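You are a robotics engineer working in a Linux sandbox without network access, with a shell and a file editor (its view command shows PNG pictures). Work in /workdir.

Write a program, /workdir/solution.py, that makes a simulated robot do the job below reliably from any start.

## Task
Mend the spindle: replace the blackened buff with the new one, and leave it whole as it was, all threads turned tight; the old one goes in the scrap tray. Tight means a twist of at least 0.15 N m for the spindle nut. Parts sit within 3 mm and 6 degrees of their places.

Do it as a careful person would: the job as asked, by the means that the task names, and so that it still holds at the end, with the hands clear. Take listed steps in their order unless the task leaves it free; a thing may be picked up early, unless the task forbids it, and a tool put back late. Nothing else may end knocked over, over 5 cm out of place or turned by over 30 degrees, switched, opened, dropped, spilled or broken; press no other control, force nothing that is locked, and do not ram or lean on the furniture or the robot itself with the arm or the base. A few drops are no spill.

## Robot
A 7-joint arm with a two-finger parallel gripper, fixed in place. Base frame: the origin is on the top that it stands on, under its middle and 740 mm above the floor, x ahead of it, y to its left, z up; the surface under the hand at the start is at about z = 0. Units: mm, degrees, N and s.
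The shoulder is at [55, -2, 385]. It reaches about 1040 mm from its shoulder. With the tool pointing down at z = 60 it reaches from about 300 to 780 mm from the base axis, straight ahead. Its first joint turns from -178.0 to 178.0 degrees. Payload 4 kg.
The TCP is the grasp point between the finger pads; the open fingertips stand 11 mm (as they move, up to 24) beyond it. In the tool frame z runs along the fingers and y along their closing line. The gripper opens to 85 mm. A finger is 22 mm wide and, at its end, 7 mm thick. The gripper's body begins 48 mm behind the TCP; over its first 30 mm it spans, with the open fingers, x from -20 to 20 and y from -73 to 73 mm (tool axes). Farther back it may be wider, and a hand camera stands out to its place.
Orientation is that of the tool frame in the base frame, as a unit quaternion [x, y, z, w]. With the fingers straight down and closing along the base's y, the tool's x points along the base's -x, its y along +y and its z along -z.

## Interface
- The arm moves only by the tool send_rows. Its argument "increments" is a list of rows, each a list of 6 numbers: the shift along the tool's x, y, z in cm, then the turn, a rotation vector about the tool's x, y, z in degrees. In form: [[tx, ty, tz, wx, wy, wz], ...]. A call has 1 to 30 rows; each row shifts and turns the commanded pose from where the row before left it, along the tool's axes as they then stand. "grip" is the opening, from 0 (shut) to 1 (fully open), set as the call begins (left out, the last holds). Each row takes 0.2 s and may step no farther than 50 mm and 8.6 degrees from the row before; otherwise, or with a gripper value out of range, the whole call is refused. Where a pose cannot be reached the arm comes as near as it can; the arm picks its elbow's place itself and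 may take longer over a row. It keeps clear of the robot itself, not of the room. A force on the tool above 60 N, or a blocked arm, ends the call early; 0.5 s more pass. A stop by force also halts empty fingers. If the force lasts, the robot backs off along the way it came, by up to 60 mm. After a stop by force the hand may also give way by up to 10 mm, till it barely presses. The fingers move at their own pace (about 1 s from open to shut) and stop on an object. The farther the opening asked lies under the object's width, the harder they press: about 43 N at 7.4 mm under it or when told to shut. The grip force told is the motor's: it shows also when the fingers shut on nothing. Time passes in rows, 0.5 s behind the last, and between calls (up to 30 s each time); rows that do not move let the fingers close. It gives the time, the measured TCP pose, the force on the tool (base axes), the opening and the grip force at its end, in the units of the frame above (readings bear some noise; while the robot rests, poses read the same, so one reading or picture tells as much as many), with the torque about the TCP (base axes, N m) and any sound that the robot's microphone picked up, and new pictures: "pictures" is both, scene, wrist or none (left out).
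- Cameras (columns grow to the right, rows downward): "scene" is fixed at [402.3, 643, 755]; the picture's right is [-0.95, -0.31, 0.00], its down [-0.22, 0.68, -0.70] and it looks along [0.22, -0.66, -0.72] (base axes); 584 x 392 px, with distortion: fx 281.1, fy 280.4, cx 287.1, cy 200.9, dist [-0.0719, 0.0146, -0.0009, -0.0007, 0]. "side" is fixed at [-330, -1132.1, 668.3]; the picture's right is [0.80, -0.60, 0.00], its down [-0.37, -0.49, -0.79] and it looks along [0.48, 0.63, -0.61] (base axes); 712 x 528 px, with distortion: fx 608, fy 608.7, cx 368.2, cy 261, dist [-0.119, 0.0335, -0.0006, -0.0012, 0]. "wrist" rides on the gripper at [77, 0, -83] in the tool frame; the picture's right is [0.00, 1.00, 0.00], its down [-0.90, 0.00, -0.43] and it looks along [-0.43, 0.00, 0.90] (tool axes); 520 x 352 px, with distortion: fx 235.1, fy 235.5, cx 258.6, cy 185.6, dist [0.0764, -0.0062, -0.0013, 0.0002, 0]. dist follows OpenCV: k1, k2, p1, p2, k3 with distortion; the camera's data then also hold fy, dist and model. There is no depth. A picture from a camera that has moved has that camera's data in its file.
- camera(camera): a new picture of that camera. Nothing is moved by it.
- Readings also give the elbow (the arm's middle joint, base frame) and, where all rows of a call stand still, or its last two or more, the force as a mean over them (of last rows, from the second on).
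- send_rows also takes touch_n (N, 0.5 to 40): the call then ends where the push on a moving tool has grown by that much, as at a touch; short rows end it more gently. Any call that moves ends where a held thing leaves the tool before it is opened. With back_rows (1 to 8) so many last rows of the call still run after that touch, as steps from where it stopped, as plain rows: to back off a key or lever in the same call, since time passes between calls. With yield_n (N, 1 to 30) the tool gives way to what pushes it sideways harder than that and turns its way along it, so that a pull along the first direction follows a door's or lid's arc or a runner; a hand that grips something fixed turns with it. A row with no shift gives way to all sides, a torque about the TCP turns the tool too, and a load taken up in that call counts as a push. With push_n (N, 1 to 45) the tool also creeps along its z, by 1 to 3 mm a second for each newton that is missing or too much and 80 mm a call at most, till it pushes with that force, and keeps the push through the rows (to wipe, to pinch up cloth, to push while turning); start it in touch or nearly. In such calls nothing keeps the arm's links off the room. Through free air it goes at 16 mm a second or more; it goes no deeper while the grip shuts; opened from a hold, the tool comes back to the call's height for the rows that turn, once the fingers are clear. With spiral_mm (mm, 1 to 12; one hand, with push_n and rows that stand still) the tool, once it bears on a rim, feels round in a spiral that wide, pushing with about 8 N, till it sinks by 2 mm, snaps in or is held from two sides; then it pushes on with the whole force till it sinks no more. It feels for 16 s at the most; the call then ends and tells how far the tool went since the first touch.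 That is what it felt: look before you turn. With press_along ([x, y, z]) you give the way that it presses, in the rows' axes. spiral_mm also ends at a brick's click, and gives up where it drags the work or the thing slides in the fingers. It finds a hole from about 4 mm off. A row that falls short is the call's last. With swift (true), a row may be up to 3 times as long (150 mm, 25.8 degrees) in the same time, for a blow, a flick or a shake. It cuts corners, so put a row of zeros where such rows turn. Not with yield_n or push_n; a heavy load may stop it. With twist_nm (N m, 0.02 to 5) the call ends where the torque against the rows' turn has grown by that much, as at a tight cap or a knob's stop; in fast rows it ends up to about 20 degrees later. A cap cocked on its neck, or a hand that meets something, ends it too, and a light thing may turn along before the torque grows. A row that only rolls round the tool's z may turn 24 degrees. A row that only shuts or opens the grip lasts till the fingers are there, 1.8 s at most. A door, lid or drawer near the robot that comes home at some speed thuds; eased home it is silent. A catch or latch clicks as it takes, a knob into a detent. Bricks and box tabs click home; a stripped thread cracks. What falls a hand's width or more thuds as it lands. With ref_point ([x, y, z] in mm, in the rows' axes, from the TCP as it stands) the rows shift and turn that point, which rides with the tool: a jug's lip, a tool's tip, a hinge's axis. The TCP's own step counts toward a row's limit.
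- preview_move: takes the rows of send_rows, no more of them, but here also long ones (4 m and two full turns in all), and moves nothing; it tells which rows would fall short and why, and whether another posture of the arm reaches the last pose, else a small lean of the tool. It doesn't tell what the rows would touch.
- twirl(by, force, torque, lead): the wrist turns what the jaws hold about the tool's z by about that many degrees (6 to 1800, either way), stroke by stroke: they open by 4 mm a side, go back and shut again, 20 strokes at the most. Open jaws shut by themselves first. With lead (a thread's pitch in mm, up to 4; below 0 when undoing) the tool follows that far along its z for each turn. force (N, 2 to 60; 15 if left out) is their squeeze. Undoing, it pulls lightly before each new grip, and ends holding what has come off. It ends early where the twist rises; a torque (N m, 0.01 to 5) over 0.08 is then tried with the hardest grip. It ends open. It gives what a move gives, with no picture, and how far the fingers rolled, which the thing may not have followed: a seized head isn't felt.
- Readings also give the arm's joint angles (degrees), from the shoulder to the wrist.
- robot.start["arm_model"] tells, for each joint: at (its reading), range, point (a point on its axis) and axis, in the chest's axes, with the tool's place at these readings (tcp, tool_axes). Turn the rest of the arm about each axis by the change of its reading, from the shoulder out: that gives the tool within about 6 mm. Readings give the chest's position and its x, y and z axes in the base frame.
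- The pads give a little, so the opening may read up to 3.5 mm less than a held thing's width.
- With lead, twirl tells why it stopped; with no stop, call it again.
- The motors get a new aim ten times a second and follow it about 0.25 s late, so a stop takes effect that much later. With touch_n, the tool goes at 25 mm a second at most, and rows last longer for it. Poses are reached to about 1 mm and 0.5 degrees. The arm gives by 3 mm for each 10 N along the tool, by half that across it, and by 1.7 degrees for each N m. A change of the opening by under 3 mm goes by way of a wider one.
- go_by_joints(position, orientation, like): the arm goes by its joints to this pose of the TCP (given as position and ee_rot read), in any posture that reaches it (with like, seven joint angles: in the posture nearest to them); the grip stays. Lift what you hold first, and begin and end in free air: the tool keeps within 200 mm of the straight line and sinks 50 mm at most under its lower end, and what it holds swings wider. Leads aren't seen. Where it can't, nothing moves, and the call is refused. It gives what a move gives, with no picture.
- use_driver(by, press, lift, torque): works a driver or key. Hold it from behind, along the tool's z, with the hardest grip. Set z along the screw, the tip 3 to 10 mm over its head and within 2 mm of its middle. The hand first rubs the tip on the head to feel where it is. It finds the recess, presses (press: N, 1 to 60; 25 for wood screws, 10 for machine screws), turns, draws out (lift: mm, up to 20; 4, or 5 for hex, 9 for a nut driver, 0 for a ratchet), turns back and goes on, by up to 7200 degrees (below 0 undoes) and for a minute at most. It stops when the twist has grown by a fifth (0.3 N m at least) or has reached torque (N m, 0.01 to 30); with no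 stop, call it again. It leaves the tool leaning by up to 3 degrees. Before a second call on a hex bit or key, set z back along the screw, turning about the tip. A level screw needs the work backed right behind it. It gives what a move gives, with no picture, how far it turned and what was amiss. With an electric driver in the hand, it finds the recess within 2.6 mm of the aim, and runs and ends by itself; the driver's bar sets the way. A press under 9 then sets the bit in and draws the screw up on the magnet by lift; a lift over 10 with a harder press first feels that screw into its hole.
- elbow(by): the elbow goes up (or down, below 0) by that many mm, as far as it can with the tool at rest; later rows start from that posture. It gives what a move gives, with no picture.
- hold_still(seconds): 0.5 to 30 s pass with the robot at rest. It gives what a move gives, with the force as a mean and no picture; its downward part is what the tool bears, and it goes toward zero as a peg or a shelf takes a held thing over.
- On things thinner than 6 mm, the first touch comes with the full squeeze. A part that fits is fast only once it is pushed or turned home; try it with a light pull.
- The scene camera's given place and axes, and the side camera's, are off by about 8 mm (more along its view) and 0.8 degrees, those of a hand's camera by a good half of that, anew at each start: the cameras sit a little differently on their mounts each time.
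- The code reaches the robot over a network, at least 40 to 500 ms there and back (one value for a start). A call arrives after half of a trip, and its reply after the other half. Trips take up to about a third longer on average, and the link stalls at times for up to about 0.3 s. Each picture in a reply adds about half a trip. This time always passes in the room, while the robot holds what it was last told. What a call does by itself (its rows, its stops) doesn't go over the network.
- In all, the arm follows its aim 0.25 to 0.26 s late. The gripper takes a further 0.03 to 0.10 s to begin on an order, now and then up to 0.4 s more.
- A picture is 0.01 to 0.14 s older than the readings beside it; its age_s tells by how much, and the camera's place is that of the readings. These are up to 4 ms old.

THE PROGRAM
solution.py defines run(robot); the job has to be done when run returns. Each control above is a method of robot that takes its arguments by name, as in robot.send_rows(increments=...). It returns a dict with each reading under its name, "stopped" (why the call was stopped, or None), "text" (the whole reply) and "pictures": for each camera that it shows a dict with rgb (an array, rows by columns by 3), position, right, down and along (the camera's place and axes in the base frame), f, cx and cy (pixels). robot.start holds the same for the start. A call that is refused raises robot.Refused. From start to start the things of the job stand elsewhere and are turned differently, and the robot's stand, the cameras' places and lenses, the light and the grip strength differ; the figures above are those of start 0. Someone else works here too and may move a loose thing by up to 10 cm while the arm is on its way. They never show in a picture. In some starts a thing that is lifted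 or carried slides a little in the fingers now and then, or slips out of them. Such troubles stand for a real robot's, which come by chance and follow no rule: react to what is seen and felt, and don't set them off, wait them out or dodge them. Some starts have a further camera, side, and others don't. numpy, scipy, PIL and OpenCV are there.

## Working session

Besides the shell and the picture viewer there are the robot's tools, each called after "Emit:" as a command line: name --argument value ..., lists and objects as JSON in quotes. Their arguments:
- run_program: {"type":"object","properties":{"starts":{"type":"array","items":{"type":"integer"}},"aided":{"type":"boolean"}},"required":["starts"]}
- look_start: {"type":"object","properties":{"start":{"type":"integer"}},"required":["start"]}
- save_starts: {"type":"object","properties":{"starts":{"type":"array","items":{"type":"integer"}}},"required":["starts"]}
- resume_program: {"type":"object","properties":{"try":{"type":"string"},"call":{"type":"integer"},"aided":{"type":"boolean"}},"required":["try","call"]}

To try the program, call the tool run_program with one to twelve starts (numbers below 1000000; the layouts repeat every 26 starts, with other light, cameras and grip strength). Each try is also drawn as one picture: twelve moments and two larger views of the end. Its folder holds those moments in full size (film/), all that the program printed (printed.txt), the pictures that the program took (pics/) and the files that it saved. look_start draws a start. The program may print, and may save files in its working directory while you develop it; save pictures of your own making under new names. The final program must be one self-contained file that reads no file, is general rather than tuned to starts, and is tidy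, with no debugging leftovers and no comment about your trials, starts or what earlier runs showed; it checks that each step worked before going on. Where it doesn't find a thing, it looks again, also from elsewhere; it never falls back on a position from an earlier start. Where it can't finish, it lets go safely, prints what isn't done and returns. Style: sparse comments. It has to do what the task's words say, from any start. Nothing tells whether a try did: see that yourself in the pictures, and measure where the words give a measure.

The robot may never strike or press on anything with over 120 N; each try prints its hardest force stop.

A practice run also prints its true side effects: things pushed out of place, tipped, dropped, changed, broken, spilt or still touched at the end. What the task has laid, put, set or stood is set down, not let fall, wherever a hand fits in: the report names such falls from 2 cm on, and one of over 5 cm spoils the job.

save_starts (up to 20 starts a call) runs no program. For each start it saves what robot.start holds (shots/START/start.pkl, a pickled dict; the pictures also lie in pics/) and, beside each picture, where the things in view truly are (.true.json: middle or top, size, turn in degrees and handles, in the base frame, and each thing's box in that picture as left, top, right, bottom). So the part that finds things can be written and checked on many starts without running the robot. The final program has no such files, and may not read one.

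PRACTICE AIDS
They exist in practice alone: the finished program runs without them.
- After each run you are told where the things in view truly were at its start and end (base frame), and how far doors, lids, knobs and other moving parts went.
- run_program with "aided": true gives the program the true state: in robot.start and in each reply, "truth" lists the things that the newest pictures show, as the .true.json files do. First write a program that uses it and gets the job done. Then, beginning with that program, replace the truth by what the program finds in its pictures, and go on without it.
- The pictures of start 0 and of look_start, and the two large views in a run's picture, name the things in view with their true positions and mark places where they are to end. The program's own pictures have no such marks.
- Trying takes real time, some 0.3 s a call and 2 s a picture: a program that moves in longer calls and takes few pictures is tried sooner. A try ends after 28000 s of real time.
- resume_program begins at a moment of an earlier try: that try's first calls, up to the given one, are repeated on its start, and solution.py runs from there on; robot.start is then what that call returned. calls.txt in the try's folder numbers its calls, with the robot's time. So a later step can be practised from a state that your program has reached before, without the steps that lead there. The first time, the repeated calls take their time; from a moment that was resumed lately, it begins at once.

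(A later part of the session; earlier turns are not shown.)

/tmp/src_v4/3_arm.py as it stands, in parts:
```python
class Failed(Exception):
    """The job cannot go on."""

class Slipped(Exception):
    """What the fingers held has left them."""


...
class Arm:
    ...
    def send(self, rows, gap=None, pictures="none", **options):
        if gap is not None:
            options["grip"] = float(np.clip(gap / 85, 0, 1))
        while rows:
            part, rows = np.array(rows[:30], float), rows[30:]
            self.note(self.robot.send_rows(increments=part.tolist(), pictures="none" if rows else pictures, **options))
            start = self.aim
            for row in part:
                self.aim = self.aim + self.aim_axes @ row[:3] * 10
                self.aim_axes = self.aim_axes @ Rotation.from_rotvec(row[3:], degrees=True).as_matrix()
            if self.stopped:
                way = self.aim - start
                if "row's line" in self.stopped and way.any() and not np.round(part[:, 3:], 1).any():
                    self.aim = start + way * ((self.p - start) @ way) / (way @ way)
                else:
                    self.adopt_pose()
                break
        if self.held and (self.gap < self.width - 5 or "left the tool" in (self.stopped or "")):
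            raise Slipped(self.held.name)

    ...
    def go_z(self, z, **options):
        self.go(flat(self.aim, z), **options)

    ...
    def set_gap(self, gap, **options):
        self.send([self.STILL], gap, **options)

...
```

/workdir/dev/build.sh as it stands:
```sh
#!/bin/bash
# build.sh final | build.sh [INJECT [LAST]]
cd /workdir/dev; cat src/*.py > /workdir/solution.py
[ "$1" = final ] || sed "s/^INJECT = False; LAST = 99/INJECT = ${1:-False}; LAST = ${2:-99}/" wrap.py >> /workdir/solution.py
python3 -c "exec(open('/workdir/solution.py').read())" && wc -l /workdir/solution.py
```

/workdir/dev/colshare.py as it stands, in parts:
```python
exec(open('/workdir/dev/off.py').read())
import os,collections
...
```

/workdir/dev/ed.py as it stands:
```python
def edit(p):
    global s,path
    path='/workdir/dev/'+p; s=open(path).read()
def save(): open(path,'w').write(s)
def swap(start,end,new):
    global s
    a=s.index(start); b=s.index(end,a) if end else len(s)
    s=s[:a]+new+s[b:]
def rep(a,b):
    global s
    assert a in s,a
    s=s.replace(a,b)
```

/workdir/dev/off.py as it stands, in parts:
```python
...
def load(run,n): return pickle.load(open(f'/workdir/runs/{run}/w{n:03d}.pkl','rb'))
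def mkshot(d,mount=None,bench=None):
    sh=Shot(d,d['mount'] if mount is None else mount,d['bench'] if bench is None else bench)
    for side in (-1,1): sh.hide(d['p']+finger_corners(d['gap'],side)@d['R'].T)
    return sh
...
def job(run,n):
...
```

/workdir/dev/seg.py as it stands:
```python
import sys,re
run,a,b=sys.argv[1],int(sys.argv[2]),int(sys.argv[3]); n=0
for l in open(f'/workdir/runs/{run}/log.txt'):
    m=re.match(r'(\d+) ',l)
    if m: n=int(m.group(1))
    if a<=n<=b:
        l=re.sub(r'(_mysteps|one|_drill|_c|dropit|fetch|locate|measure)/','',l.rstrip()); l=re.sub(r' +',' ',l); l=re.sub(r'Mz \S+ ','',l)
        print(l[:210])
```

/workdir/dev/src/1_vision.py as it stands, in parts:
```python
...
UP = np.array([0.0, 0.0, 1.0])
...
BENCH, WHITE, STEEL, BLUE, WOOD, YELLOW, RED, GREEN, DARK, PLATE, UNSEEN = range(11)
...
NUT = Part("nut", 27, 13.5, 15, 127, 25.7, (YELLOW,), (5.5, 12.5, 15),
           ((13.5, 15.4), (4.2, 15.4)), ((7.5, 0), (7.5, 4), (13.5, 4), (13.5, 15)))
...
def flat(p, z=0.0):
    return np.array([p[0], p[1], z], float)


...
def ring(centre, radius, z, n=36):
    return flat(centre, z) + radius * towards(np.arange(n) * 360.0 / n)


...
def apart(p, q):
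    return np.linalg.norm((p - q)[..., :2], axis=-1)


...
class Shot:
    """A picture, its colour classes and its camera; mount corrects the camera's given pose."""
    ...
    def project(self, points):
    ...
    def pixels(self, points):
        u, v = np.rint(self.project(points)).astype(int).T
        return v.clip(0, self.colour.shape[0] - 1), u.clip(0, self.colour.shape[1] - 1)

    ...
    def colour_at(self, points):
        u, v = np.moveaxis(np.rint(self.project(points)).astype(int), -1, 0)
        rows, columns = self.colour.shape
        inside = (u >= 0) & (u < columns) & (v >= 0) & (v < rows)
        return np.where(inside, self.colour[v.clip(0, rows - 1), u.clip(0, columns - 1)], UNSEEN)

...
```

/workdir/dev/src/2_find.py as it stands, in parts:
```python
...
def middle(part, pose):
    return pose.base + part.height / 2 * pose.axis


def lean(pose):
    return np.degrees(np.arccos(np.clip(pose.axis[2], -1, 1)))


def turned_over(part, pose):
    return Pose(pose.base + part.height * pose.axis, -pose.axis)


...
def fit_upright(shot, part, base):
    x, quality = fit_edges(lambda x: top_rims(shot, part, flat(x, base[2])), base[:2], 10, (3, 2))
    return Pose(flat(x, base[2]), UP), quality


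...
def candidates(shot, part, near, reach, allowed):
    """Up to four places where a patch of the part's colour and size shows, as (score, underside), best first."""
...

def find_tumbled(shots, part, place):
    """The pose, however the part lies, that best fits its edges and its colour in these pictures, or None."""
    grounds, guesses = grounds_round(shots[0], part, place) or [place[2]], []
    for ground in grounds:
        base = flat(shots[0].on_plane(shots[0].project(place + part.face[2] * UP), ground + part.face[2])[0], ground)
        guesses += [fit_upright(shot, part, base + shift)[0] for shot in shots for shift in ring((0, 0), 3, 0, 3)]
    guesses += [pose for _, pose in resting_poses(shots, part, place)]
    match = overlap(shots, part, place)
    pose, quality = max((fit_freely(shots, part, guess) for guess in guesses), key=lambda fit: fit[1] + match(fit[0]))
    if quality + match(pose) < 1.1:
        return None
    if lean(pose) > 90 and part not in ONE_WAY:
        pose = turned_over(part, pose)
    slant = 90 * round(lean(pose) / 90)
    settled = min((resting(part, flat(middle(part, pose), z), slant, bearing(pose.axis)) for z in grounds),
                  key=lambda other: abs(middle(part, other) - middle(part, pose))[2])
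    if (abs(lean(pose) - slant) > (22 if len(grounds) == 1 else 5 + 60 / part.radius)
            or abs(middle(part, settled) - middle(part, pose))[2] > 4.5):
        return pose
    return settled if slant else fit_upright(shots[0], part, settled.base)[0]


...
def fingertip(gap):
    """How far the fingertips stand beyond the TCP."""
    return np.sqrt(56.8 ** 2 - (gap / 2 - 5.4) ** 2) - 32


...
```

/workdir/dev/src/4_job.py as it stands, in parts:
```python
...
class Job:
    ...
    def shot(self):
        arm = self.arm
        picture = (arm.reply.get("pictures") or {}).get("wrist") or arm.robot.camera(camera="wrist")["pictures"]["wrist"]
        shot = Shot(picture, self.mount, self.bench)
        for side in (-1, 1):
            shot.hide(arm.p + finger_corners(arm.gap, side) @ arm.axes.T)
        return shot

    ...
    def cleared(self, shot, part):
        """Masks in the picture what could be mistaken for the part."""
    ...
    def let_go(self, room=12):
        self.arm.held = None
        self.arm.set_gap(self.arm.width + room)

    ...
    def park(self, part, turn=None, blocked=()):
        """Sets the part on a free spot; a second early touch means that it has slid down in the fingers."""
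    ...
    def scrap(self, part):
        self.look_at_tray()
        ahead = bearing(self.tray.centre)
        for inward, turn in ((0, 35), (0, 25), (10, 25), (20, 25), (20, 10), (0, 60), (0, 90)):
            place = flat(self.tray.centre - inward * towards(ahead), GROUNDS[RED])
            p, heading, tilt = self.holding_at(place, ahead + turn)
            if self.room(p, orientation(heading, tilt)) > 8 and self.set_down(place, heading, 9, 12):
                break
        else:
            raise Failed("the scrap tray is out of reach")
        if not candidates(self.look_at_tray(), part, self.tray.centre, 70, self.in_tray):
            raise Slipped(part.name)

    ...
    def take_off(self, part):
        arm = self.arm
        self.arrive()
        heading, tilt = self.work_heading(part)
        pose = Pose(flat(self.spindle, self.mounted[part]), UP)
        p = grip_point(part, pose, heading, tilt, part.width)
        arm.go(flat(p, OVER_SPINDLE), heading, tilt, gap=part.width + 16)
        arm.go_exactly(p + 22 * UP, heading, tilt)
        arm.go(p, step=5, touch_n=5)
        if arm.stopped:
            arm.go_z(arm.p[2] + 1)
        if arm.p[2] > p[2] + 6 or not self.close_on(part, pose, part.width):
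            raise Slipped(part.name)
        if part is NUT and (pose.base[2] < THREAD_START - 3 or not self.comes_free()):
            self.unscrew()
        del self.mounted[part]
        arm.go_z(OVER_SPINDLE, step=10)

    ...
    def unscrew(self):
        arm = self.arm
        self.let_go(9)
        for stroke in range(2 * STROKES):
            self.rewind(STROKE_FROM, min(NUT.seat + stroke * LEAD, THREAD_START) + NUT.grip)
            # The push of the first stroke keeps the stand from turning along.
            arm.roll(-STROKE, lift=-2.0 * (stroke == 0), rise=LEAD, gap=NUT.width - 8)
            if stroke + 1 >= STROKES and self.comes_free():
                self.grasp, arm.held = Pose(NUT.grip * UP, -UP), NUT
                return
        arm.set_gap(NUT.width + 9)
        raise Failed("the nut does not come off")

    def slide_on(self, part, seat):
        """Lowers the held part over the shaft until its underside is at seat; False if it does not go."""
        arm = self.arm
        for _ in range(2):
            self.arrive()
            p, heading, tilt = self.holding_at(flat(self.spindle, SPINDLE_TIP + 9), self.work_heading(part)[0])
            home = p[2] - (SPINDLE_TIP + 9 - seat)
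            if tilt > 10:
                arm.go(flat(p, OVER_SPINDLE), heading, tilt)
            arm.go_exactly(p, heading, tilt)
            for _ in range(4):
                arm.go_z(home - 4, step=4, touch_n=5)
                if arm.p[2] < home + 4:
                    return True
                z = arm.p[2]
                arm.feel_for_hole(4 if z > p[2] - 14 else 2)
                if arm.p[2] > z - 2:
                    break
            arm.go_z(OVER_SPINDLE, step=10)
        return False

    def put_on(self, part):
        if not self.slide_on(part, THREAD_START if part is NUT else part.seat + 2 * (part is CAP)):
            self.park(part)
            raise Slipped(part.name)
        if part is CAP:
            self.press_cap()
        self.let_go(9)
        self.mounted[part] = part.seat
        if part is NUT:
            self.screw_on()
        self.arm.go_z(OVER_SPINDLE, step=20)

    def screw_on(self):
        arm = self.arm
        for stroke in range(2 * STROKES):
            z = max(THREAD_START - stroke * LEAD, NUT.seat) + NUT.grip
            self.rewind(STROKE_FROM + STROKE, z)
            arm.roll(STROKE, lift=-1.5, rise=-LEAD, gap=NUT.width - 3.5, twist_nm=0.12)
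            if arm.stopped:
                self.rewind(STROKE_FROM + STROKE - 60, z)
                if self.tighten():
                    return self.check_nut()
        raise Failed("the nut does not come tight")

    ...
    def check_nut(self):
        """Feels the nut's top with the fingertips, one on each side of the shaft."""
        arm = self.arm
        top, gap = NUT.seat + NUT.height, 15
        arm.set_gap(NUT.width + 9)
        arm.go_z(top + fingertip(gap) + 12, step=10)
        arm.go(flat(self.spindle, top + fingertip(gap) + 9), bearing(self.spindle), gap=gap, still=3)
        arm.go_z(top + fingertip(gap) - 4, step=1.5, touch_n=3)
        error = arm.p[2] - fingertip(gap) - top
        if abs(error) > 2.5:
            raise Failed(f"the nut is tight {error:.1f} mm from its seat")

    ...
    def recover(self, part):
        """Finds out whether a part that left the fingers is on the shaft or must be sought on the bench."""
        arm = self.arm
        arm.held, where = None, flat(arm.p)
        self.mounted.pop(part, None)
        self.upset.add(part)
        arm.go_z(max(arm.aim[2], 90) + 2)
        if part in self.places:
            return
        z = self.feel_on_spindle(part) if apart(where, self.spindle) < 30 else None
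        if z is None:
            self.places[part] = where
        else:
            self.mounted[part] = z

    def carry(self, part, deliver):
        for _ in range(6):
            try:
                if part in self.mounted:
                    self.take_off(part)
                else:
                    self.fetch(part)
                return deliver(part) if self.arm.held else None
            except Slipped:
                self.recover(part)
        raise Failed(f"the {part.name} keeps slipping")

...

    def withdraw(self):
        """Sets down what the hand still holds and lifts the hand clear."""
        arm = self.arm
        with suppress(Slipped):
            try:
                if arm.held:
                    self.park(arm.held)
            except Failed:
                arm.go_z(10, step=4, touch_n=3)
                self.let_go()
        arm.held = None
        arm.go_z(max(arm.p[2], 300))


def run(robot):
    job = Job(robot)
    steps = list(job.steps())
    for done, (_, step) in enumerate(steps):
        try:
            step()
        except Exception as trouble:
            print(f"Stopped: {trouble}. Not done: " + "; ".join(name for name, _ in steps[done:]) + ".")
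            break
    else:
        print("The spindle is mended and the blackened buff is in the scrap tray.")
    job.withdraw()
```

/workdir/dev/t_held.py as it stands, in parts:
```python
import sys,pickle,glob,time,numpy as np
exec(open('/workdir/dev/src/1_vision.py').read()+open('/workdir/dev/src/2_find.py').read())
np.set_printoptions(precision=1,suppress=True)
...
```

```bash
cd /workdir && python3 dev/seg.py 024_start211 428 452 | cut -c1-170; ls runs/024_start211/w4[2-4]*; cat /tmp/e.py
```

```text
428 1003.5 g/recover/feel_on_spindle/go 10 {'touch_n': 4} [ 75.9 -568. 160.2] h-82 t-0 F [0. 0.1 1. ] g 17.9 q [-12 12 54 -2]
429 1005.1 g/recover/feel_on_spindle/go_z/go 3 [ 75.9 -567.2 205.2] h-82 t-0 F [ 0.1 -0.1 0.2] g 17.9 q [-13 11 59 -2]
 # feel_on_spindle (nut) -> None
430 1006.9 g/close_view/look/travel/go 5 {'grip': 70} [ 53.8 -657.1 205.1] h257 t-0 F [-0.1 -0.3 0.5] g 70.6 q [ -6 6 73 -15]
 # find_upright (nut) -> None
431 1011.0 g/close_view/look/travel/go 15 {'grip': 70} [ 74. -569.6 206.5] h-3 t-0 F [ 0.1 0.2 -0.2] g 70.6 q [-31 26 62 68]
 # find_upright (nut) -> ([ 187.41 -569.07 0. ] [0. 0. 1.])
432 1013.6 g/close_view/look/travel/go 3 {'grip': 70} [ 188.6 -566.8 204.3] h8 t0 F [0.1 1. 0.3] g 70.6 q [-32 27 64 67]
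433 1016.2 g/close_view/look/travel/go 5 {'grip': 70} [ 187.5 -566.9 109.8] h8 t0 F [-0.1 -0.3 -0.4] g 70.6 q [-29 31 54 64]
 # find_upright (nut) -> ([ 189.45 -568.43 0. ] [0. 0. 1.])
434 1020.1 g/close_view/look/travel/go 13 {'grip': 70} [ 164.6 -493.8 110.8] h-72 t0 F [-0.1 0.3 0.2] g 70.6 q [-9 10 38 -2]
 # find_tumbled (nut) -> ([ 189.44 -568.43 0. ] [0. 0. 1.])
435 1026.6 g/pick/travel/go 6 {'grip': 39} [ 189.3 -567.5 89.6] h-32 t-0 F [ 0.8 0.1 -0.5] g 38.7 q [-19 22 50 30]
436 1027.8 g/pick/travel/go 1 {'grip': 39} [ 188.9 -566. 60.4] h-32 t-0 F [ 0.3 0.7 -0.8] g 38.7 q [-18 23 46 30]
437 1029.3 g/pick/go_exactly/go 3 [ 188.5 -566.6 56.1] h-32 t-0 F [0.1 0.2 0. ] g 38.7 q [-18 23 46 30]
438 1030.7 g/pick/go_exactly/go 3 [ 189. -568.6 56.3] h-31 t0 F [ 0.1 -0.4 -0. ] g 38.7 q [-19 23 46 30]
439 1033.0 g/pick/go 7 {'touch_n': 4} [ 190.7 -568. 25.6] h-31 t0 F [ 0.2 0.4 -0.3] g 38.7 q [-18 23 43 30]
440 1034.4 g/pick/close_on/set_gap 1 {'grip': 17} [ 190.6 -568. 25.8] h-31 t0 F [ 0.1 -0.4 0. ] g 27.3 q [-18 23 43 30]
 MOVED spindle nut [189.0, -567.0, 8.0] 180
441 1036.1 g/pick/go_z/go 4 [ 191. -567.4 91.1] h-31 t0 F [ 0.2 -0.5 -0.7] g 27.3 q [-19 21 49 31]
 HELD spindle nut [-2.5 -0.1 18.1] 180
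 # pick (nut) -> True
442 1037.6 g/put_on/slide_on/arrive/look/travel/go 3 [ 189.3 -567. 205. ] h-31 t0 F [-0.3 -0.5 -1.8] g 27.3 q [-23 19 62 33]
443 1040.2 g/put_on/slide_on/arrive/look/travel/go 9 [ 75.5 -568.5 205. ] h-82 t0 F [ 0.1 -0.4 -0.6] g 27.3 q [-9 8 59 1]
 # fit_plate () -> ([ 74.66 -568.75 0. ] 31.44)
444 1042.0 g/put_on/slide_on/go_exactly/go 3 [ 76.6 -568.4 190. ] h-82 t0 F [ 0. -0.1 -0.9] g 27.3 q [-10 9 57 0]
445 1043.4 g/put_on/slide_on/go_exactly/go 3 [ 75.1 -570.3 189.8] h-83 t0 F [-0.2 -0.2 -0.4] g 27.3 q [-10 9 57 0]
446 1046.1 g/put_on/slide_on/go_z/go 9 {'touch_n': 5} [ 74.6 -570.8 156.9] h-83 t0 F [-0.1 -2.7 -0.4] g 27.3 q [-10 9 53 0]
 # slide_on (nut) -> True
447 1047.4 g/put_on/let_go/set_gap 1 {'grip': 36} [ 74.5 -569.6 156.9] h-83 t0 F [ 0.1 -0.5 -0. ] g 36.2 q [-10 9 53 0]
 TRUE spindle nut [74.0, -568.0, 133.0] 180
448 1051.8 g/put_on/screw_on/rewind/go 18 {'grip': 36} [ 74.7 -569.8 159.4] h37 t0 F [0.3 0.7 0.5] g 36.2 q [-39 37 60 100]
449 1053.3 g/put_on/screw_on/rewind/go_exactly/go 3 [ 74.7 -569.9 159.6] h37 t0 F [ 0.1 0.3 -0. ] g 36.2 q [-39 37 60 100]
450 1054.8 g/put_on/screw_on/rewind/go_exactly/go 3 [ 74.5 -569. 159.8] h38 t0 F [0.2 0.1 0.3] g 36.2 q [-39 37 60 101]
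451 1061.4 g/put_on/screw_on/roll 26 {'twist_nm': 0.12, 'grip': 24} [ 73.8 -570.6 160.5] h205 t-0 F [-2.2 0.5 5.6] g 23.6 q [ 10 -9 54 -60]
452 1068.2 g/put_on/screw_on/rewind/go 27 {'grip': 36} [ 74. -569.2 160. ] h37 t0 F [-0.5 0. 0.6] g 36.1 q [-37 35 60 102]
runs/024_start211/w426.pkl
runs/024_start211/w430.pkl
runs/024_start211/w431.pkl
runs/024_start211/w433.pkl
runs/024_start211/w434.pkl
runs/024_start211/w443.pkl
import sys,pickle,glob,time,numpy as np
exec(''.join(open(f).read() for f in sorted(glob.glob('/workdir/dev/src/*.py'))))
COL=np.array([(60,140,60),(255,255,255),(0,255,255),(80,80,255),(200,120,60),(255,220,0),(255,0,0),(0,255,0),(0,0,0),(120,120,160),(255,0,255)],np.uint8)
rows=[]
for a in sys.argv[1:]:
    f,n=a.split(':'); d=pickle.load(open(f'/workdir/runs/{f}.pkl','rb')); sh=Shot(d,d['mount'],d['bench'])
    t=[v for k,v in d['truth'].items() if n in k][0]
    u,v=sh.project(np.array(t['centre'])).astype(int)
    edgy=np.hypot(*np.gradient(sh.light))>0.07
    ims=[np.pad(x,((70,70),(70,70),(0,0)))[v:v+140,u:u+140] for x in (d['rgb'],COL[sh.colour],np.dstack([edgy*255]*3).astype(np.uint8))]
    rows.append(np.vstack([cv2.resize(i,None,fx=2,fy=2,interpolation=cv2.INTER_CUBIC if k==0 else 0) for k,i in enumerate(ims)]))
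cv2.imwrite('/tmp/a.png',np.hstack(rows)[...,::-1])
```

```bash
cd /workdir && cat > /tmp/e2.py <<'E'
exec(open('/workdir/dev/off.py').read())
rows=[]
for a in sys.argv[1:]:
    f,n=a.split(':'); d=pickle.load(open(f'/workdir/runs/{f}.pkl','rb')); sh=Shot(d,d['mount'],d['bench'])
    t=[v for k,v in d['truth'].items() if n in k][0]
    u,v=sh.project(np.array(t['centre'])).astype(int)
    im=np.pad(d['rgb'],((32,32),(32,32),(0,0)))[v:v+64,u:u+64]
    im=cv2.resize(im,None,fx=5,fy=5,interpolation=cv2.INTER_CUBIC); cv2.putText(im,f"{f[4:]} t{t['tilt']}",(3,14),0,0.5,(255,255,255)); rows.append(im)
while len(rows)%6: rows.append(rows[0]*0)
cv2.imwrite('/tmp/a.png',np.vstack([np.hstack(rows[i:i+6]) for i in range(0,len(rows),6)])[...,::-1])
E
python3 - <<'E' > /tmp/l.txt
import pickle,glob,numpy as np
up=[];dn=[]
for f in sorted(glob.glob('/workdir/runs/01[4-7]*/w*.pkl')+glob.glob('/workdir/runs/02[34]*/w*.pkl')):
    d=pickle.load(open(f,'rb')); t=(d.get('truth') or {}).get('spindle nut')
    if t and d['part']=='nut' and 'close_view' in d['who'] and t['centre'][2]<20 and d['p'][2]<120 and np.linalg.norm(np.array(t['centre'])-d['p'])<135:
        (up if t['tilt']<5 else dn if t['tilt']>175 else []).append(f[14:-4]+':nut')
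print(*dn[-12:],*up[-12:])
E
python3 /tmp/e2.py $(cat /tmp/l.txt)
```

```text
(no output)
```

View /tmp/a.png

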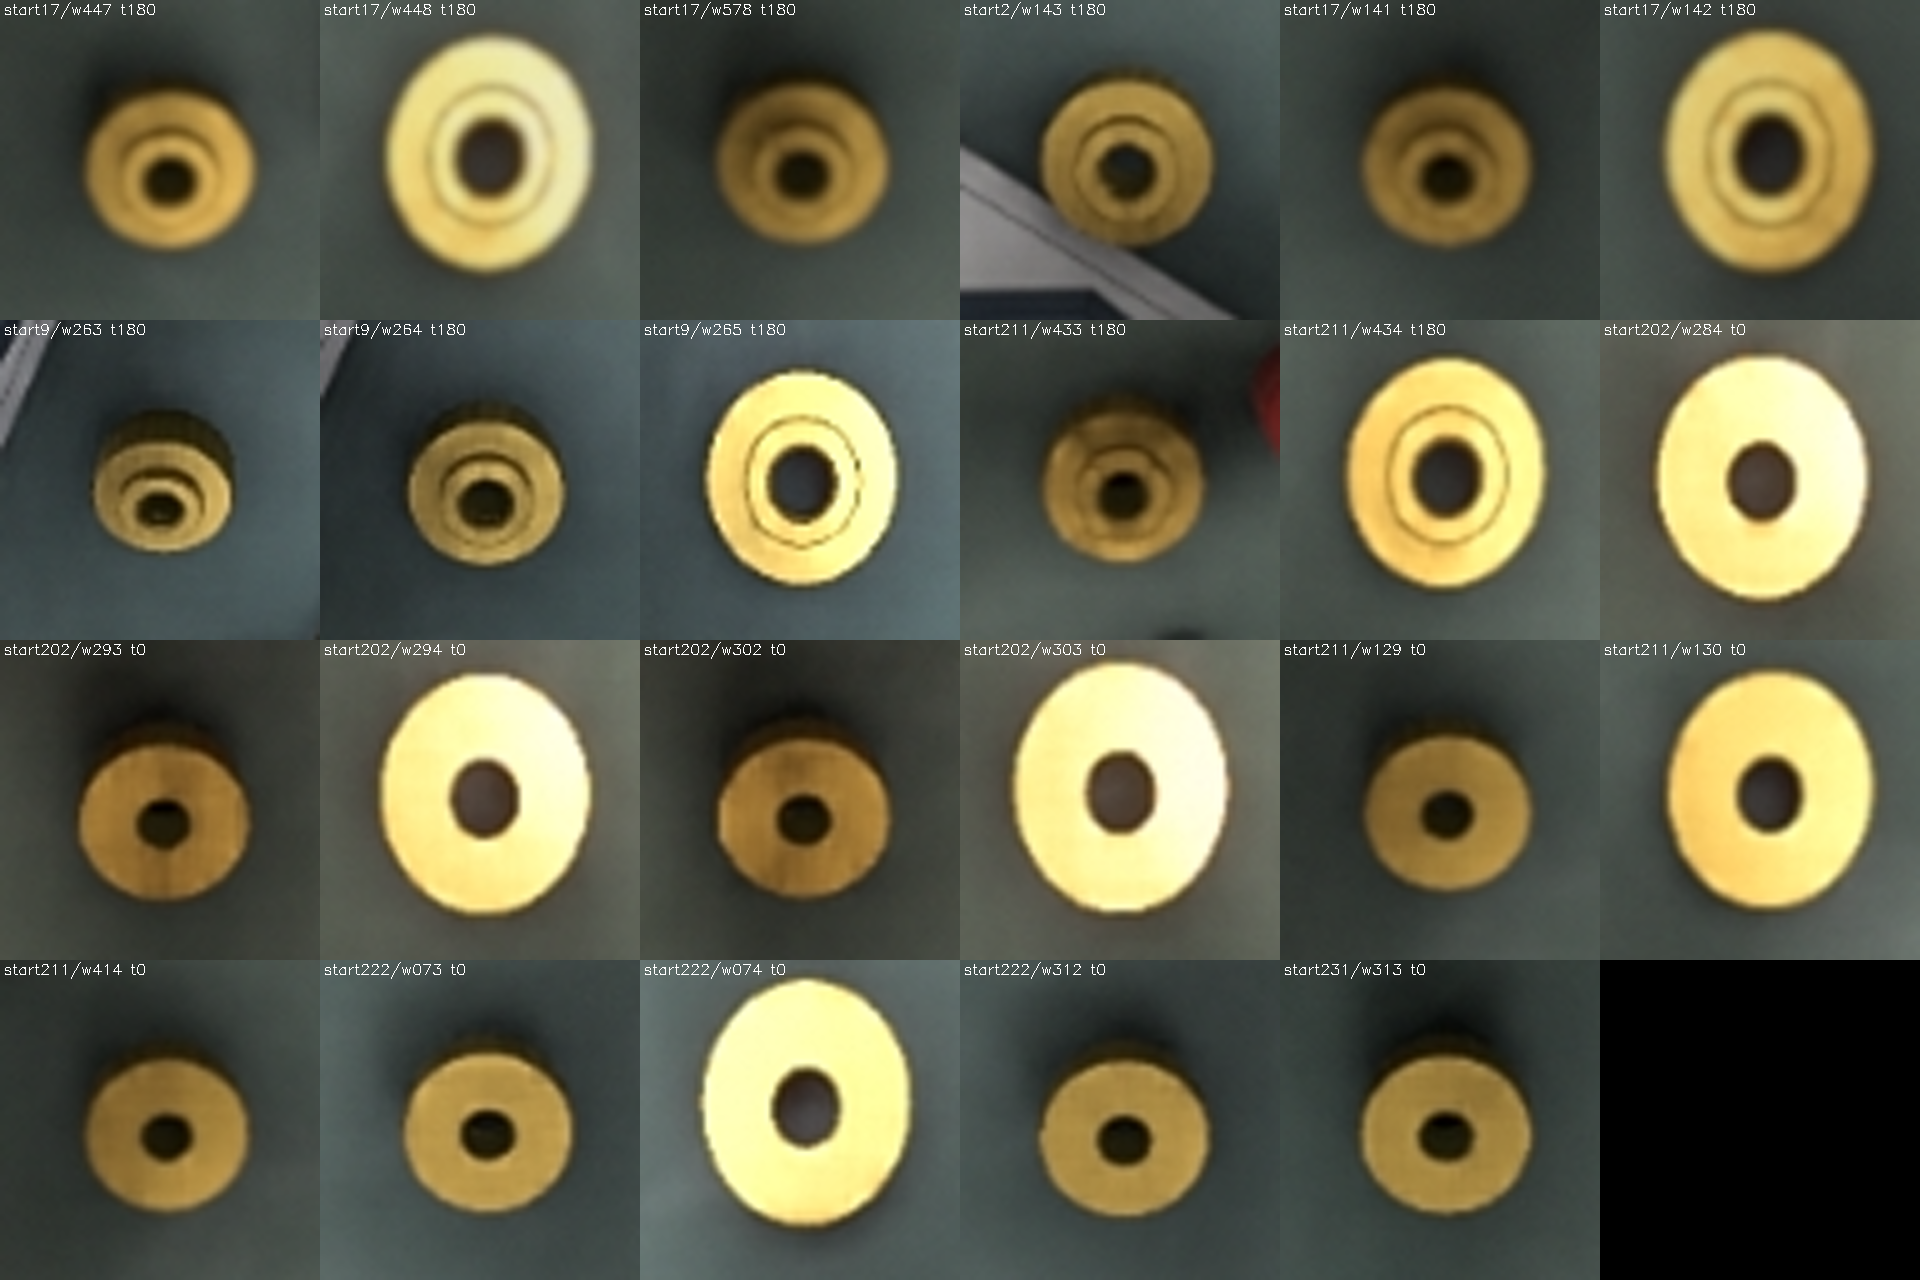

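```bash
cd /workdir && cat > /tmp/t.py <<'E'
exec(open('/workdir/dev/off.py').read())
def collar(shot, base):
    rings = np.array([shot.light[shot.pixels(ring(base, r, base[2] + 12))] for r in np.arange(6.5, 10.6, 0.5)])
    return np.median((np.maximum.accumulate(rings) - rings).max(0))
def collar2(shot, base):
    pts=np.array([ring(base, r, base[2] + 12) for r in np.arange(5.5, 11, 0.5)])
    u,v=np.moveaxis(shot.project(pts).astype(np.float32),-1,0)
    rings=cv2.remap(np.log(shot.tone.sum(-1)),u,v,cv2.INTER_LINEAR)
    dip=np.minimum(np.maximum.accumulate(rings),np.maximum.accumulate(rings[::-1])[::-1])-rings
    return np.percentile(dip.max(0),70)
up=[];dn=[]
for f in sorted(glob.glob('/workdir/runs/01[2-7]*/w*.pkl')+glob.glob('/workdir/runs/02[34]*/w*.pkl')):
    d=pickle.load(open(f,'rb')); t=(d.get('truth') or {}).get('spindle nut')
    if t and d.get('part')=='nut' and 'close_view' in d.get('who',[]) and t['centre'][2]<30 and apart(np.array(t['centre']),d['p'])<100 and (t['tilt']<5 or t['tilt']>175):
        sh=mkshot(d); c=np.array(t['centre'])-8*UP
        p,q=fit_upright(sh,NUT,c)
        if (sh.colour_at(ring(c,10,c[2]+15))==UNSEEN).any(): continue
        (up if t['tilt']<5 else dn).append((round(float(collar(sh,p.base)),3),round(float(collar2(sh,p.base)),3),int(d['p'][2]),f[14:-4]))
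print(len(up)); print(*sorted(up,key=lambda x:-x[0])[:4],sep='\n');print(*sorted(up,key=lambda x:-x[1])[:4],sep='\n'); print(); print(*dn,sep='\n')
E
python3 /tmp/t.py
```

```text
100
(0.06, 0.0, 204, '016_start7/w094')
(0.045, 0.009, 109, '016_start7/w324')
(0.029, 0.003, 110, '016_start2/w499')
(0.028, 0.003, 117, '013_start14/w099')
(0.013, 0.018, 111, '016_start7/w112')
(0.017, 0.016, 110, '016_start7/w314')
(0.01, 0.015, 108, '016_start7/w165')
(0.011, 0.013, 110, '016_start7/w111')

(0.018, 0.13, 109, '014_start17/w447')
(0.092, 0.128, 108, '014_start17/w448')
(0.0, 0.147, 107, '014_start17/w578')
(0.104, 0.243, 108, '014_start2/w143')
(0.152, 0.27, 109, '014_start2/w144')
(0.001, 0.167, 110, '016_start17/w141')
(0.112, 0.152, 110, '016_start17/w142')
(0.072, 0.0, 106, '016_start9/w263')
(0.0, 0.263, 109, '016_start9/w264')
(0.133, 0.196, 108, '016_start9/w265')
(0.018, 0.199, 109, '024_start211/w433')
(0.155, 0.186, 110, '024_start211/w434')
```

```bash
cd /workdir && cat > /tmp/p.py <<'E'
exec(open('/workdir/dev/ed.py').read())
edit('src/2_find.py')
rep('''def find_tumbled(shots, part, place):''','''def shows_collar(shot, centre):
    """Whether a dark ring shows round the bore of the nut, which means that it lies upside down."""
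    rings = np.array([ring(centre, radius, centre[2] + 4.5) for radius in np.arange(5.5, 11, 0.5)])
    u, v = np.moveaxis(shot.project(rings).astype(np.float32), -1, 0)
    light = cv2.remap(np.log(shot.tone.sum(-1) + 0.1), u, v, cv2.INTER_LINEAR)
    dips = np.minimum(np.maximum.accumulate(light), np.maximum.accumulate(light[::-1])[::-1]) - light
    return np.percentile(dips.max(0), 70) > 0.06


def find_tumbled(shots, part, place):''')
rep('''    return settled if slant else fit_upright(shots[0], part, settled.base)[0]
''','''    if part is NUT and slant != 90 and any(shows_collar(s, middle(part, settled)) for s in shots) != (slant == 180):
        settled = turned_over(part, settled)
    return settled if lean(settled) > 45 else fit_upright(shots[0], part, settled.base)[0]
''')
save()
edit('src/3_arm.py')
rep('''class Slipped(Exception):
    """What the fingers held has left them."""''','''class Mishap(Exception):
    """A part is not where it should be; it is sought and the step is begun again."""''')
rep('raise Slipped(self.held.name)','raise Mishap(f"the {self.held.name} slips out of the fingers")')
save()
edit('src/4_job.py')
rep('''self.in_tray):
            raise Slipped(part.name)''','''self.in_tray):
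            raise Mishap(f"the {part.name} does not show in the tray")''')
rep('''part.width):
            raise Slipped(part.name)''','''part.width):
            raise Mishap(f"the fingers find no hold on the {part.name}")''')
rep('''            self.park(part)
            raise Slipped(part.name)''','''            self.park(part)
            raise Mishap(f"the {part.name} does not go on the spindle")''')
rep('''        arm.set_gap(NUT.width + 9)
        raise Failed("the nut does not come off")''','''        raise Failed("the nut does not come off")''')
rep('''                if arm.p[2] < home + 4:
                    return True
                z = arm.p[2]
''','''                z = arm.p[2]
                if z < home + 4:
                    if arm.stopped or part is not NUT:
                        return True
                    break
''')
rep('''        raise Failed("the nut does not come tight")''','''        self.let_go(9)
        raise Mishap("the nut does not come tight")''')
rep('''raise Failed(f"the nut is tight {error''','''raise Mishap(f"the nut is tight {error''')
rep('''            except Slipped:
                self.recover(part)
        raise Failed(f"the {part.name} keeps slipping")''','''            except Mishap as mishap:
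                reason = str(mishap)
                self.recover(part)
        raise Failed(reason)''')
rep('''        """Finds out whether a part that left the fingers is''','''        """Finds out whether the part is''')
swap('''    def withdraw(self):''','''def run(robot):''','''    def withdraw(self):
        """Sets down what the hand still holds, opens it and lifts it clear."""
        arm = self.arm
        with suppress(Mishap):
            try:
                if arm.held:
                    self.park(arm.held)
            except Failed:
                arm.go_z(10, step=4, touch_n=3)
        arm.held = None
        arm.set_gap(min(arm.gap + 10, 85))
        arm.go_z(max(arm.p[2], 300))


''')
save()
edit('wrap.py'); rep('Slipped','Mishap'); save()
E
python3 /tmp/p.py; grep -n Slipped dev/src/*; grep -h "check_nut/go_z/go .*touch_n" runs/01[2-7]*/log.txt runs/02*/log.txt | grep -oE "\[ *-?[0-9.]+ +-?[0-9.]+ +[0-9.]+ *\] h" | awk '{print $(NF-1)}' | tr -d ']' | tr '\n' ' '; python3 -c "
exec(open('/workdir/dev/off.py').read())
print(142+fingertip(15))
j,d,s1=job('024_start211',433); s2=mkshot(load('024_start211',434))
f=candidates(j.cleared(s1,NUT),NUT,flat((189,-567)),30,j.on_worktop); print(find_tumbled([s1,j.cleared(s2,NUT)],NUT,f[0][1]))"
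grep -h "slide_on/go_z/go .*touch_n" runs/02[34]*/log.txt | grep -c "changed by"; grep -h "slide_on/go_z/go .*touch_n" runs/01[2-7]*/log.txt runs/02[34]*/log.txt | grep -v "changed by" | cut -c1-150;  grep -h "slide_on/go_z/go .*touch_n.* g 2[67]\.[0-9] " runs/01[2-7]*/log.txt runs/02[34]*/log.txt | cut -c30-130
```

```text
165.8   166.1 166.1  166.1 166.1  165.9 165.9  165.9 166.1 166.7611663023233
Pose(base=array([ 186.85, -569.75,   15.  ]), axis=array([-0., -0., -1.]))
66
214 486.6 put_on/slide_on/go_z/go 9 {'touch_n': 5} [  66.4 -580.6  160. ] h-83 t0 F [ 0.9 -1.3  3.9] Mz 0.01 g 27.2 q [-5  4 54  4]   
210 527.4 g/_c/put_on/slide_on/go_z/go 1 {'touch_n': 5} [ 130.6 -568.8  121.1] h-77 t-0 F [ 0.9  7.9 13. ] Mz -0.01 g 53.8 q [-9  9 50 -1]   
307 739.1 g/_c/put_on/slide_on/go_z/go 6 {'touch_n': 5} [ -14.3 -628.5  171. ] h269 t0 F [-0.1  0.   3.7] Mz -0.01 g 17.7 q [ 1 -1 64  7]   
327 801.5 g/_c/put_on/slide_on/go_z/go 22 {'touch_n': 5} [  74.3 -568.3  152.5] h-82 t-0 F [0.  0.  0.3] Mz 0.0 g 14.1 q [-16  15  53  -4] the held th
392 938.7 g/_c/put_on/slide_on/go_z/go 14 {'touch_n': 5} [  75.9 -569.6  187.2] h-82 t0 F [-0.   0.1  0.3] Mz 0.0 g 13.9 q [-14  13  57  -3] the held 
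446 1046.1 g/_c/put_on/slide_on/go_z/go 9 {'touch_n': 5} [  74.6 -570.8  156.9] h-83 t0 F [-0.1 -2.7 -0.4] Mz 0.01 g 27.3 q [-10   9  53   0]   
190 469.4 g/_c/put_on/slide_on/go_z/go 26 {'touch_n': 5} [   0.  -659.   130.2] h-15 t35 F [ 0.  -0.1  0.1] Mz 0.0 g 41.4 q [-41   5  62  92] the held
293 689.6 g/_c/put_on/slide_on/go_z/go 14 {'touch_n': 5} [   3.4 -660.8  185.8] h-90 t0 F [0.1 0.1 0. ] Mz -0.02 g 14.5 q [-7  6 72  2] the held thing
309 764.3 g/_c/put_on/slide_on/go_z/go 14 {'touch_n': 5} [ 156.7 -595.9  145. ] h-75 t0 F [1.2 0.  4. ] Mz 0.03 g 22.9 q [-17  16  57  -5]   
z/go 9 {'touch_n': 5} [ 130.4 -566.7  160.2] h-77 t0 F [ 2.5  0.4 -0.5] Mz -0.03 g 27.6 q [-18  18  5
z/go 9 {'touch_n': 5} [344.8 517.8 160.8] h56 t-0 F [-0.1 -0.1  0.8] Mz 0.01 g 27.8 q [ -8   7  57 -1
z/go 9 {'touch_n': 5} [ 105.  -665.4  160. ] h-81 t0 F [-0.5 -4.8  0.2] Mz 0.0 g 27.8 q [-12  12  69 
z/go 9 {'touch_n': 5} [  66.4 -580.6  160. ] h-83 t0 F [ 0.9 -1.3  3.9] Mz 0.01 g 27.2 q [-5  4 54  4
n/go_z/go 9 {'touch_n': 5} [ 130.1 -565.6  159.7] h-77 t-0 F [ 1.4 -3.2 -0.1] Mz 0.02 g 27.0 q [-9  8
n/go_z/go 9 {'touch_n': 5} [390.8 531.1 162.4] h54 t0 F [1.2 0.1 0.8] Mz -0.02 g 27.5 q [-9  8 62 -9]
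n/go_z/go 9 {'touch_n': 5} [ -13.6 -628.4  159.9] h269 t1 F [ 0.6 -0.8  0. ] Mz 0.02 g 27.5 q [-3  3 
n/go_z/go 9 {'touch_n': 5} [  74.3 -571.2  161. ] h-82 t0 F [ 0.  -0.5 -1. ] Mz 0.01 g 27.7 q [-8  7 
n/go_z/go 9 {'touch_n': 5} [ 138.2 -610.8  159.3] h-77 t-0 F [-0.3 -0.5  1.2] Mz -0.01 g 27.3 q [-12 
n/go_z/go 9 {'touch_n': 5} [  26.7 -567.1  160.6] h-87 t0 F [ 0.3 -3.   0.4] Mz -0.03 g 27.3 q [-10  
on/go_z/go 9 {'touch_n': 5} [  74.6 -570.8  156.9] h-83 t0 F [-0.1 -2.7 -0.4] Mz 0.01 g 27.3 q [-10  
n/go_z/go 9 {'touch_n': 5} [   2.7 -661.3  160.3] h-90 t0 F [ 0.1 -2.9 -0.3] Mz 0.0 g 27.5 q [-4  4 6
```

```bash
cd /workdir && cat > /tmp/p.py <<'E'
exec(open('/workdir/dev/ed.py').read())
edit('src/4_job.py')
rep('''                    if arm.stopped or part is not NUT:
                        return True
                    break
''','''                    if arm.stopped or arm.force[2] > 2 or part is not NUT:
                        return True
                    break  # the nut has sunk past the thread's start without meeting it
''')
save()
E
python3 /tmp/p.py; dev/build.sh False -50
```

```text
1482 /workdir/solution.py
```

Emit:
run_program --starts '[203,213,240]' --aided true

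```text
start 203: the program ran to its end; ended at 1096 s after 449 calls; force stops 0; side effects: clamp flange was dropped, not set down; picture: runs/025_start203/film.png
truly, at the start (base frame, mm): spindle stand middle [398.0, 505.0, 77.0], turned 68.0 degrees; green abrasive wheel middle [398.0, 505.0, 46.0], turned 68.0 degrees; buff middle [241.0, 471.0, 8.0], turned -92.0 degrees; stitched cotton wheel middle [398.0, 505.0, 105.0], turned 68.0 degrees; clamp flange middle [398.0, 505.0, 120.0], turned 68.0 degrees; spindle nut middle [398.0, 505.0, 134.0], turned 68.0 degrees; tip cap middle [398.0, 505.0, 153.0], turned 68.0 degrees; blackened buff middle [398.0, 505.0, 74.0], turned 68.0 degrees; worn tray top [548.0, 629.0, 4.0], turned 23.0 degrees; spindle leaflet middle [165.0, 655.0, 133.0], turned 54.0 degrees; spares board middle [206.0, 266.0, 9.0], turned 51.0 degrees
truly, at the end (base frame, mm): spindle stand middle [398.0, 505.0, 77.0], turned 68.0 degrees; green abrasive wheel middle [398.0, 505.0, 46.0], turned 68.0 degrees; buff middle [236.0, 473.0, 8.0], turned -94.0 degrees; wheel spacer middle [533.0, 416.0, 7.0], turned 63.0 degrees; stitched cotton wheel middle [446.0, 317.0, 9.0], turned 52.0 degrees; clamp flange middle [535.0, 488.0, 6.0], turned -82.0 degrees; spindle nut middle [474.0, 393.0, 8.0], turned 108.0 degrees; tip cap middle [441.0, 876.0, 9.0], turned 125.0 degrees; blackened buff middle [398.0, 505.0, 74.0], turned 70.0 degrees; worn tray top [548.0, 629.0, 4.0], turned 23.0 degrees; scrap tray middle [548.0, 629.0, 15.0], turned 23.0 degrees
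dev: failed the cap was not found
The spindle is mended and the blackened buff is in the scrap tray.

start 213: the program ran to its end; ended at 130 s after 85 calls; force stops 0; side effects: none; picture: runs/025_start213/film.png
truly, at the start (base frame, mm): spindle stand middle [73.0, -584.0, 77.0], turned -113.0 degrees; green abrasive wheel middle [73.0, -584.0, 46.0], turned -113.0 degrees; buff middle [144.0, -398.0, 17.0], turned 37.0 degrees; stitched cotton wheel middle [73.0, -584.0, 105.0], turned -113.0 degrees; clamp flange middle [73.0, -584.0, 120.0], turned -113.0 degrees; spindle nut middle [73.0, -584.0, 134.0], turned -113.0 degrees; tip cap middle [73.0, -584.0, 153.0], turned -113.0 degrees; blackened buff middle [73.0, -584.0, 74.0], turned -113.0 degrees; worn tray top [61.0, -788.0, 4.0], turned -101.0 degrees; spares board middle [102.0, -344.0, 9.0], turned -95.0 degrees
truly, at the end (base frame, mm): spindle stand middle [74.0, -584.0, 77.0], turned -113.0 degrees; green abrasive wheel middle [74.0, -584.0, 46.0], turned -113.0 degrees; buff middle [144.0, -398.0, 17.0], turned 37.0 degrees; stitched cotton wheel middle [74.0, -584.0, 105.0], turned -113.0 degrees; clamp flange middle [74.0, -584.0, 120.0], turned -113.0 degrees; spindle nut middle [74.0, -584.0, 134.0], turned -113.0 degrees; tip cap middle [73.0, -584.0, 155.0], turned -132.0 degrees; blackened buff middle [74.0, -584.0, 74.0], turned -113.0 degrees; worn tray top [61.0, -788.0, 4.0], turned -101.0 degrees; scrap tray middle [61.0, -788.0, 15.0], turned -101.0 degrees; spares board middle [102.0, -344.0, 9.0], turned -95.0 degrees; spindle leaflet middle [405.0, -533.0, 133.0], turned -77.0 degrees
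Stopped: the fingers find no hold on the cap. Not done: take the cap off; take the nut off; take the flange off; take the cotton wheel off; take the spacer off; drill; drill; drill; drill; drill; drill; drill; drill.

start 240: the program ran to its end; ended at 1163 s after 545 calls; force stops 0; side effects: clamp flange was dropped, not set down; picture: runs/025_start240/film.png
truly, at the start (base frame, mm): spindle stand middle [82.0, -562.0, 77.0], turned -107.0 degrees; green abrasive wheel middle [82.0, -562.0, 46.0], turned -107.0 degrees; buff middle [115.0, -292.0, 17.0], turned 162.0 degrees; stitched cotton wheel middle [82.0, -562.0, 105.0], turned -107.0 degrees; clamp flange middle [82.0, -562.0, 120.0], turned -107.0 degrees; spindle nut middle [82.0, -562.0, 134.0], turned -107.0 degrees; tip cap middle [82.0, -562.0, 153.0], turned -107.0 degrees; blackened buff middle [82.0, -562.0, 74.0], turned -107.0 degrees; worn tray top [81.0, -801.0, 4.0], turned -107.0 degrees
truly, at the end (base frame, mm): spindle stand middle [82.0, -562.0, 77.0], turned -107.0 degrees; green abrasive wheel middle [82.0, -562.0, 46.0], turned -107.0 degrees; buff middle [115.0, -292.0, 17.0], turned 162.0 degrees; wheel spacer middle [124.0, -690.0, 7.0], turned -104.0 degrees; stitched cotton wheel middle [-51.0, -546.0, 9.0], turned -121.0 degrees; clamp flange middle [-13.0, -465.0, 6.0], turned 73.0 degrees; spindle nut middle [195.0, -637.0, 8.0], turned 44.0 degrees; tip cap middle [194.0, -484.0, 10.0], turned 87.0 degrees; blackened buff middle [82.0, -562.0, 74.0], turned -107.0 degrees; worn tray top [81.0, -801.0, 4.0], turned -107.0 degrees; spindle leaflet middle [384.0, -508.0, 133.0], turned -90.0 degrees; spares board middle [86.0, -276.0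, 9.0], turned -90.0 degrees; scrap tray middle [81.0, -801.0, 15.0], turned -107.0 degrees
The spindle is mended and the blackened buff is in the scrap tray.
```

```bash
cd /workdir; for r in runs/025_*; do python3 dev/lg2.py $(basename $r) | sed -E 's/\(-?[01],-?[01],1[34][0-9]\)t[01] //g'; echo; done
```

```text
== 025_start203 
flange drill@123: pick@133+ DROP (-101,108,6)t180 pick@149+ (-116,-73,6)t180 down pick@167+ (-88,-106,6)t0 down pick@184+ (-100,-93,6)t0 down 
flange drill@189: pick@196+ DROP (-82,-13,16)t33 pick@212+ (-101,-93,6)t0 down pick@229+ (-99,-94,6)t0 down 
flange drill@234: pick@241+ DROP (-158,20,6)t0 pick@256+ SLIP@259 (-94,-88,6)t0 (-94,-88,6)t0 pick@268+ (-100,-94,6)t0 down 
cap drill@273: pick@282+ DROP reach@286 (43,371,9)t89 FAILED@300 
flange drill@302: pick@309+ DROP buff(-162,-33,8)t0 (-129,-56,9)t165 (-128,-54,9)t165 pick@325+ (122,7,6)t180 down (123,9,6)t180 pick@342+ (143,-32,6)t0 down pick@358- pick@369+ (135,-17,6)t0 down 
flange drill@374: pick@381+ DROP (62,-63,6)t0 pick@400+ (136,-15,6)t0 down 
flange drill@405: pick@413+ DROP (-82,13,6)t0 SLIP@427 (-80,18,6)t0 pick@429- pick@441+ (137,-17,6)t0 down 
cap drill@447:

== 025_start213 
cap park@6: SLIP@12 (0,0,153)t0 feel 143 feel 143 SLIP@39 (1,0,155)t0 feel 143 SLIP@50 feel 143 SLIP@63 (0,-1,155)t2 (1,0,155)t0 feel 143 feel 143 FAILED@83

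== 025_start240 
flange drill@120: pick@129+ DROP (32,-50,22)t0 pick@147- (29,-52,22)t0 pick@164- pick@177- pick@190+ (-97,98,6)t0 down (-95,98,6)t0 pick@210+ (-94,96,6)t0 down 
flange drill@215: pick@224+ DROP (-72,16,9)t164 pick@240+ (-66,94,6)t180 down pick@259+ (-114,101,6)t0 down pick@279+ (-95,97,6)t0 down 
flange drill@284: pick@293+ DROP (-41,-65,15)t30 pick@311+ (-94,97,6)t0 down pick@327+ (-96,97,6)t0 down 
cap drill@332: pick@343+ DROP (-87,-146,9)t89 pick@358+ (70,110,10)t0 down pick@378+ (112,76,10)t0 down 
flange drill@383: pick@393+ DROP (-122,-99,6)t0 pick@408+ (-96,99,6)t0 down 
flange drill@413: pick@422+ DROP (77,-98,6)t0 pick@436+ (-97,96,6)t0 down 
flange drill@442: pick@450+ DROP (-52,-7,22)t0 (-52,-9,22)t0 pick@470+ (-96,95,6)t0 down pick@487+ (-95,97,6)t0 down 
cap drill@492: pick@503+ DROP (21,-36,25)t89 pick@520+ (73,111,10)t0 down pick@538+ (112,78,10)t0 down
```

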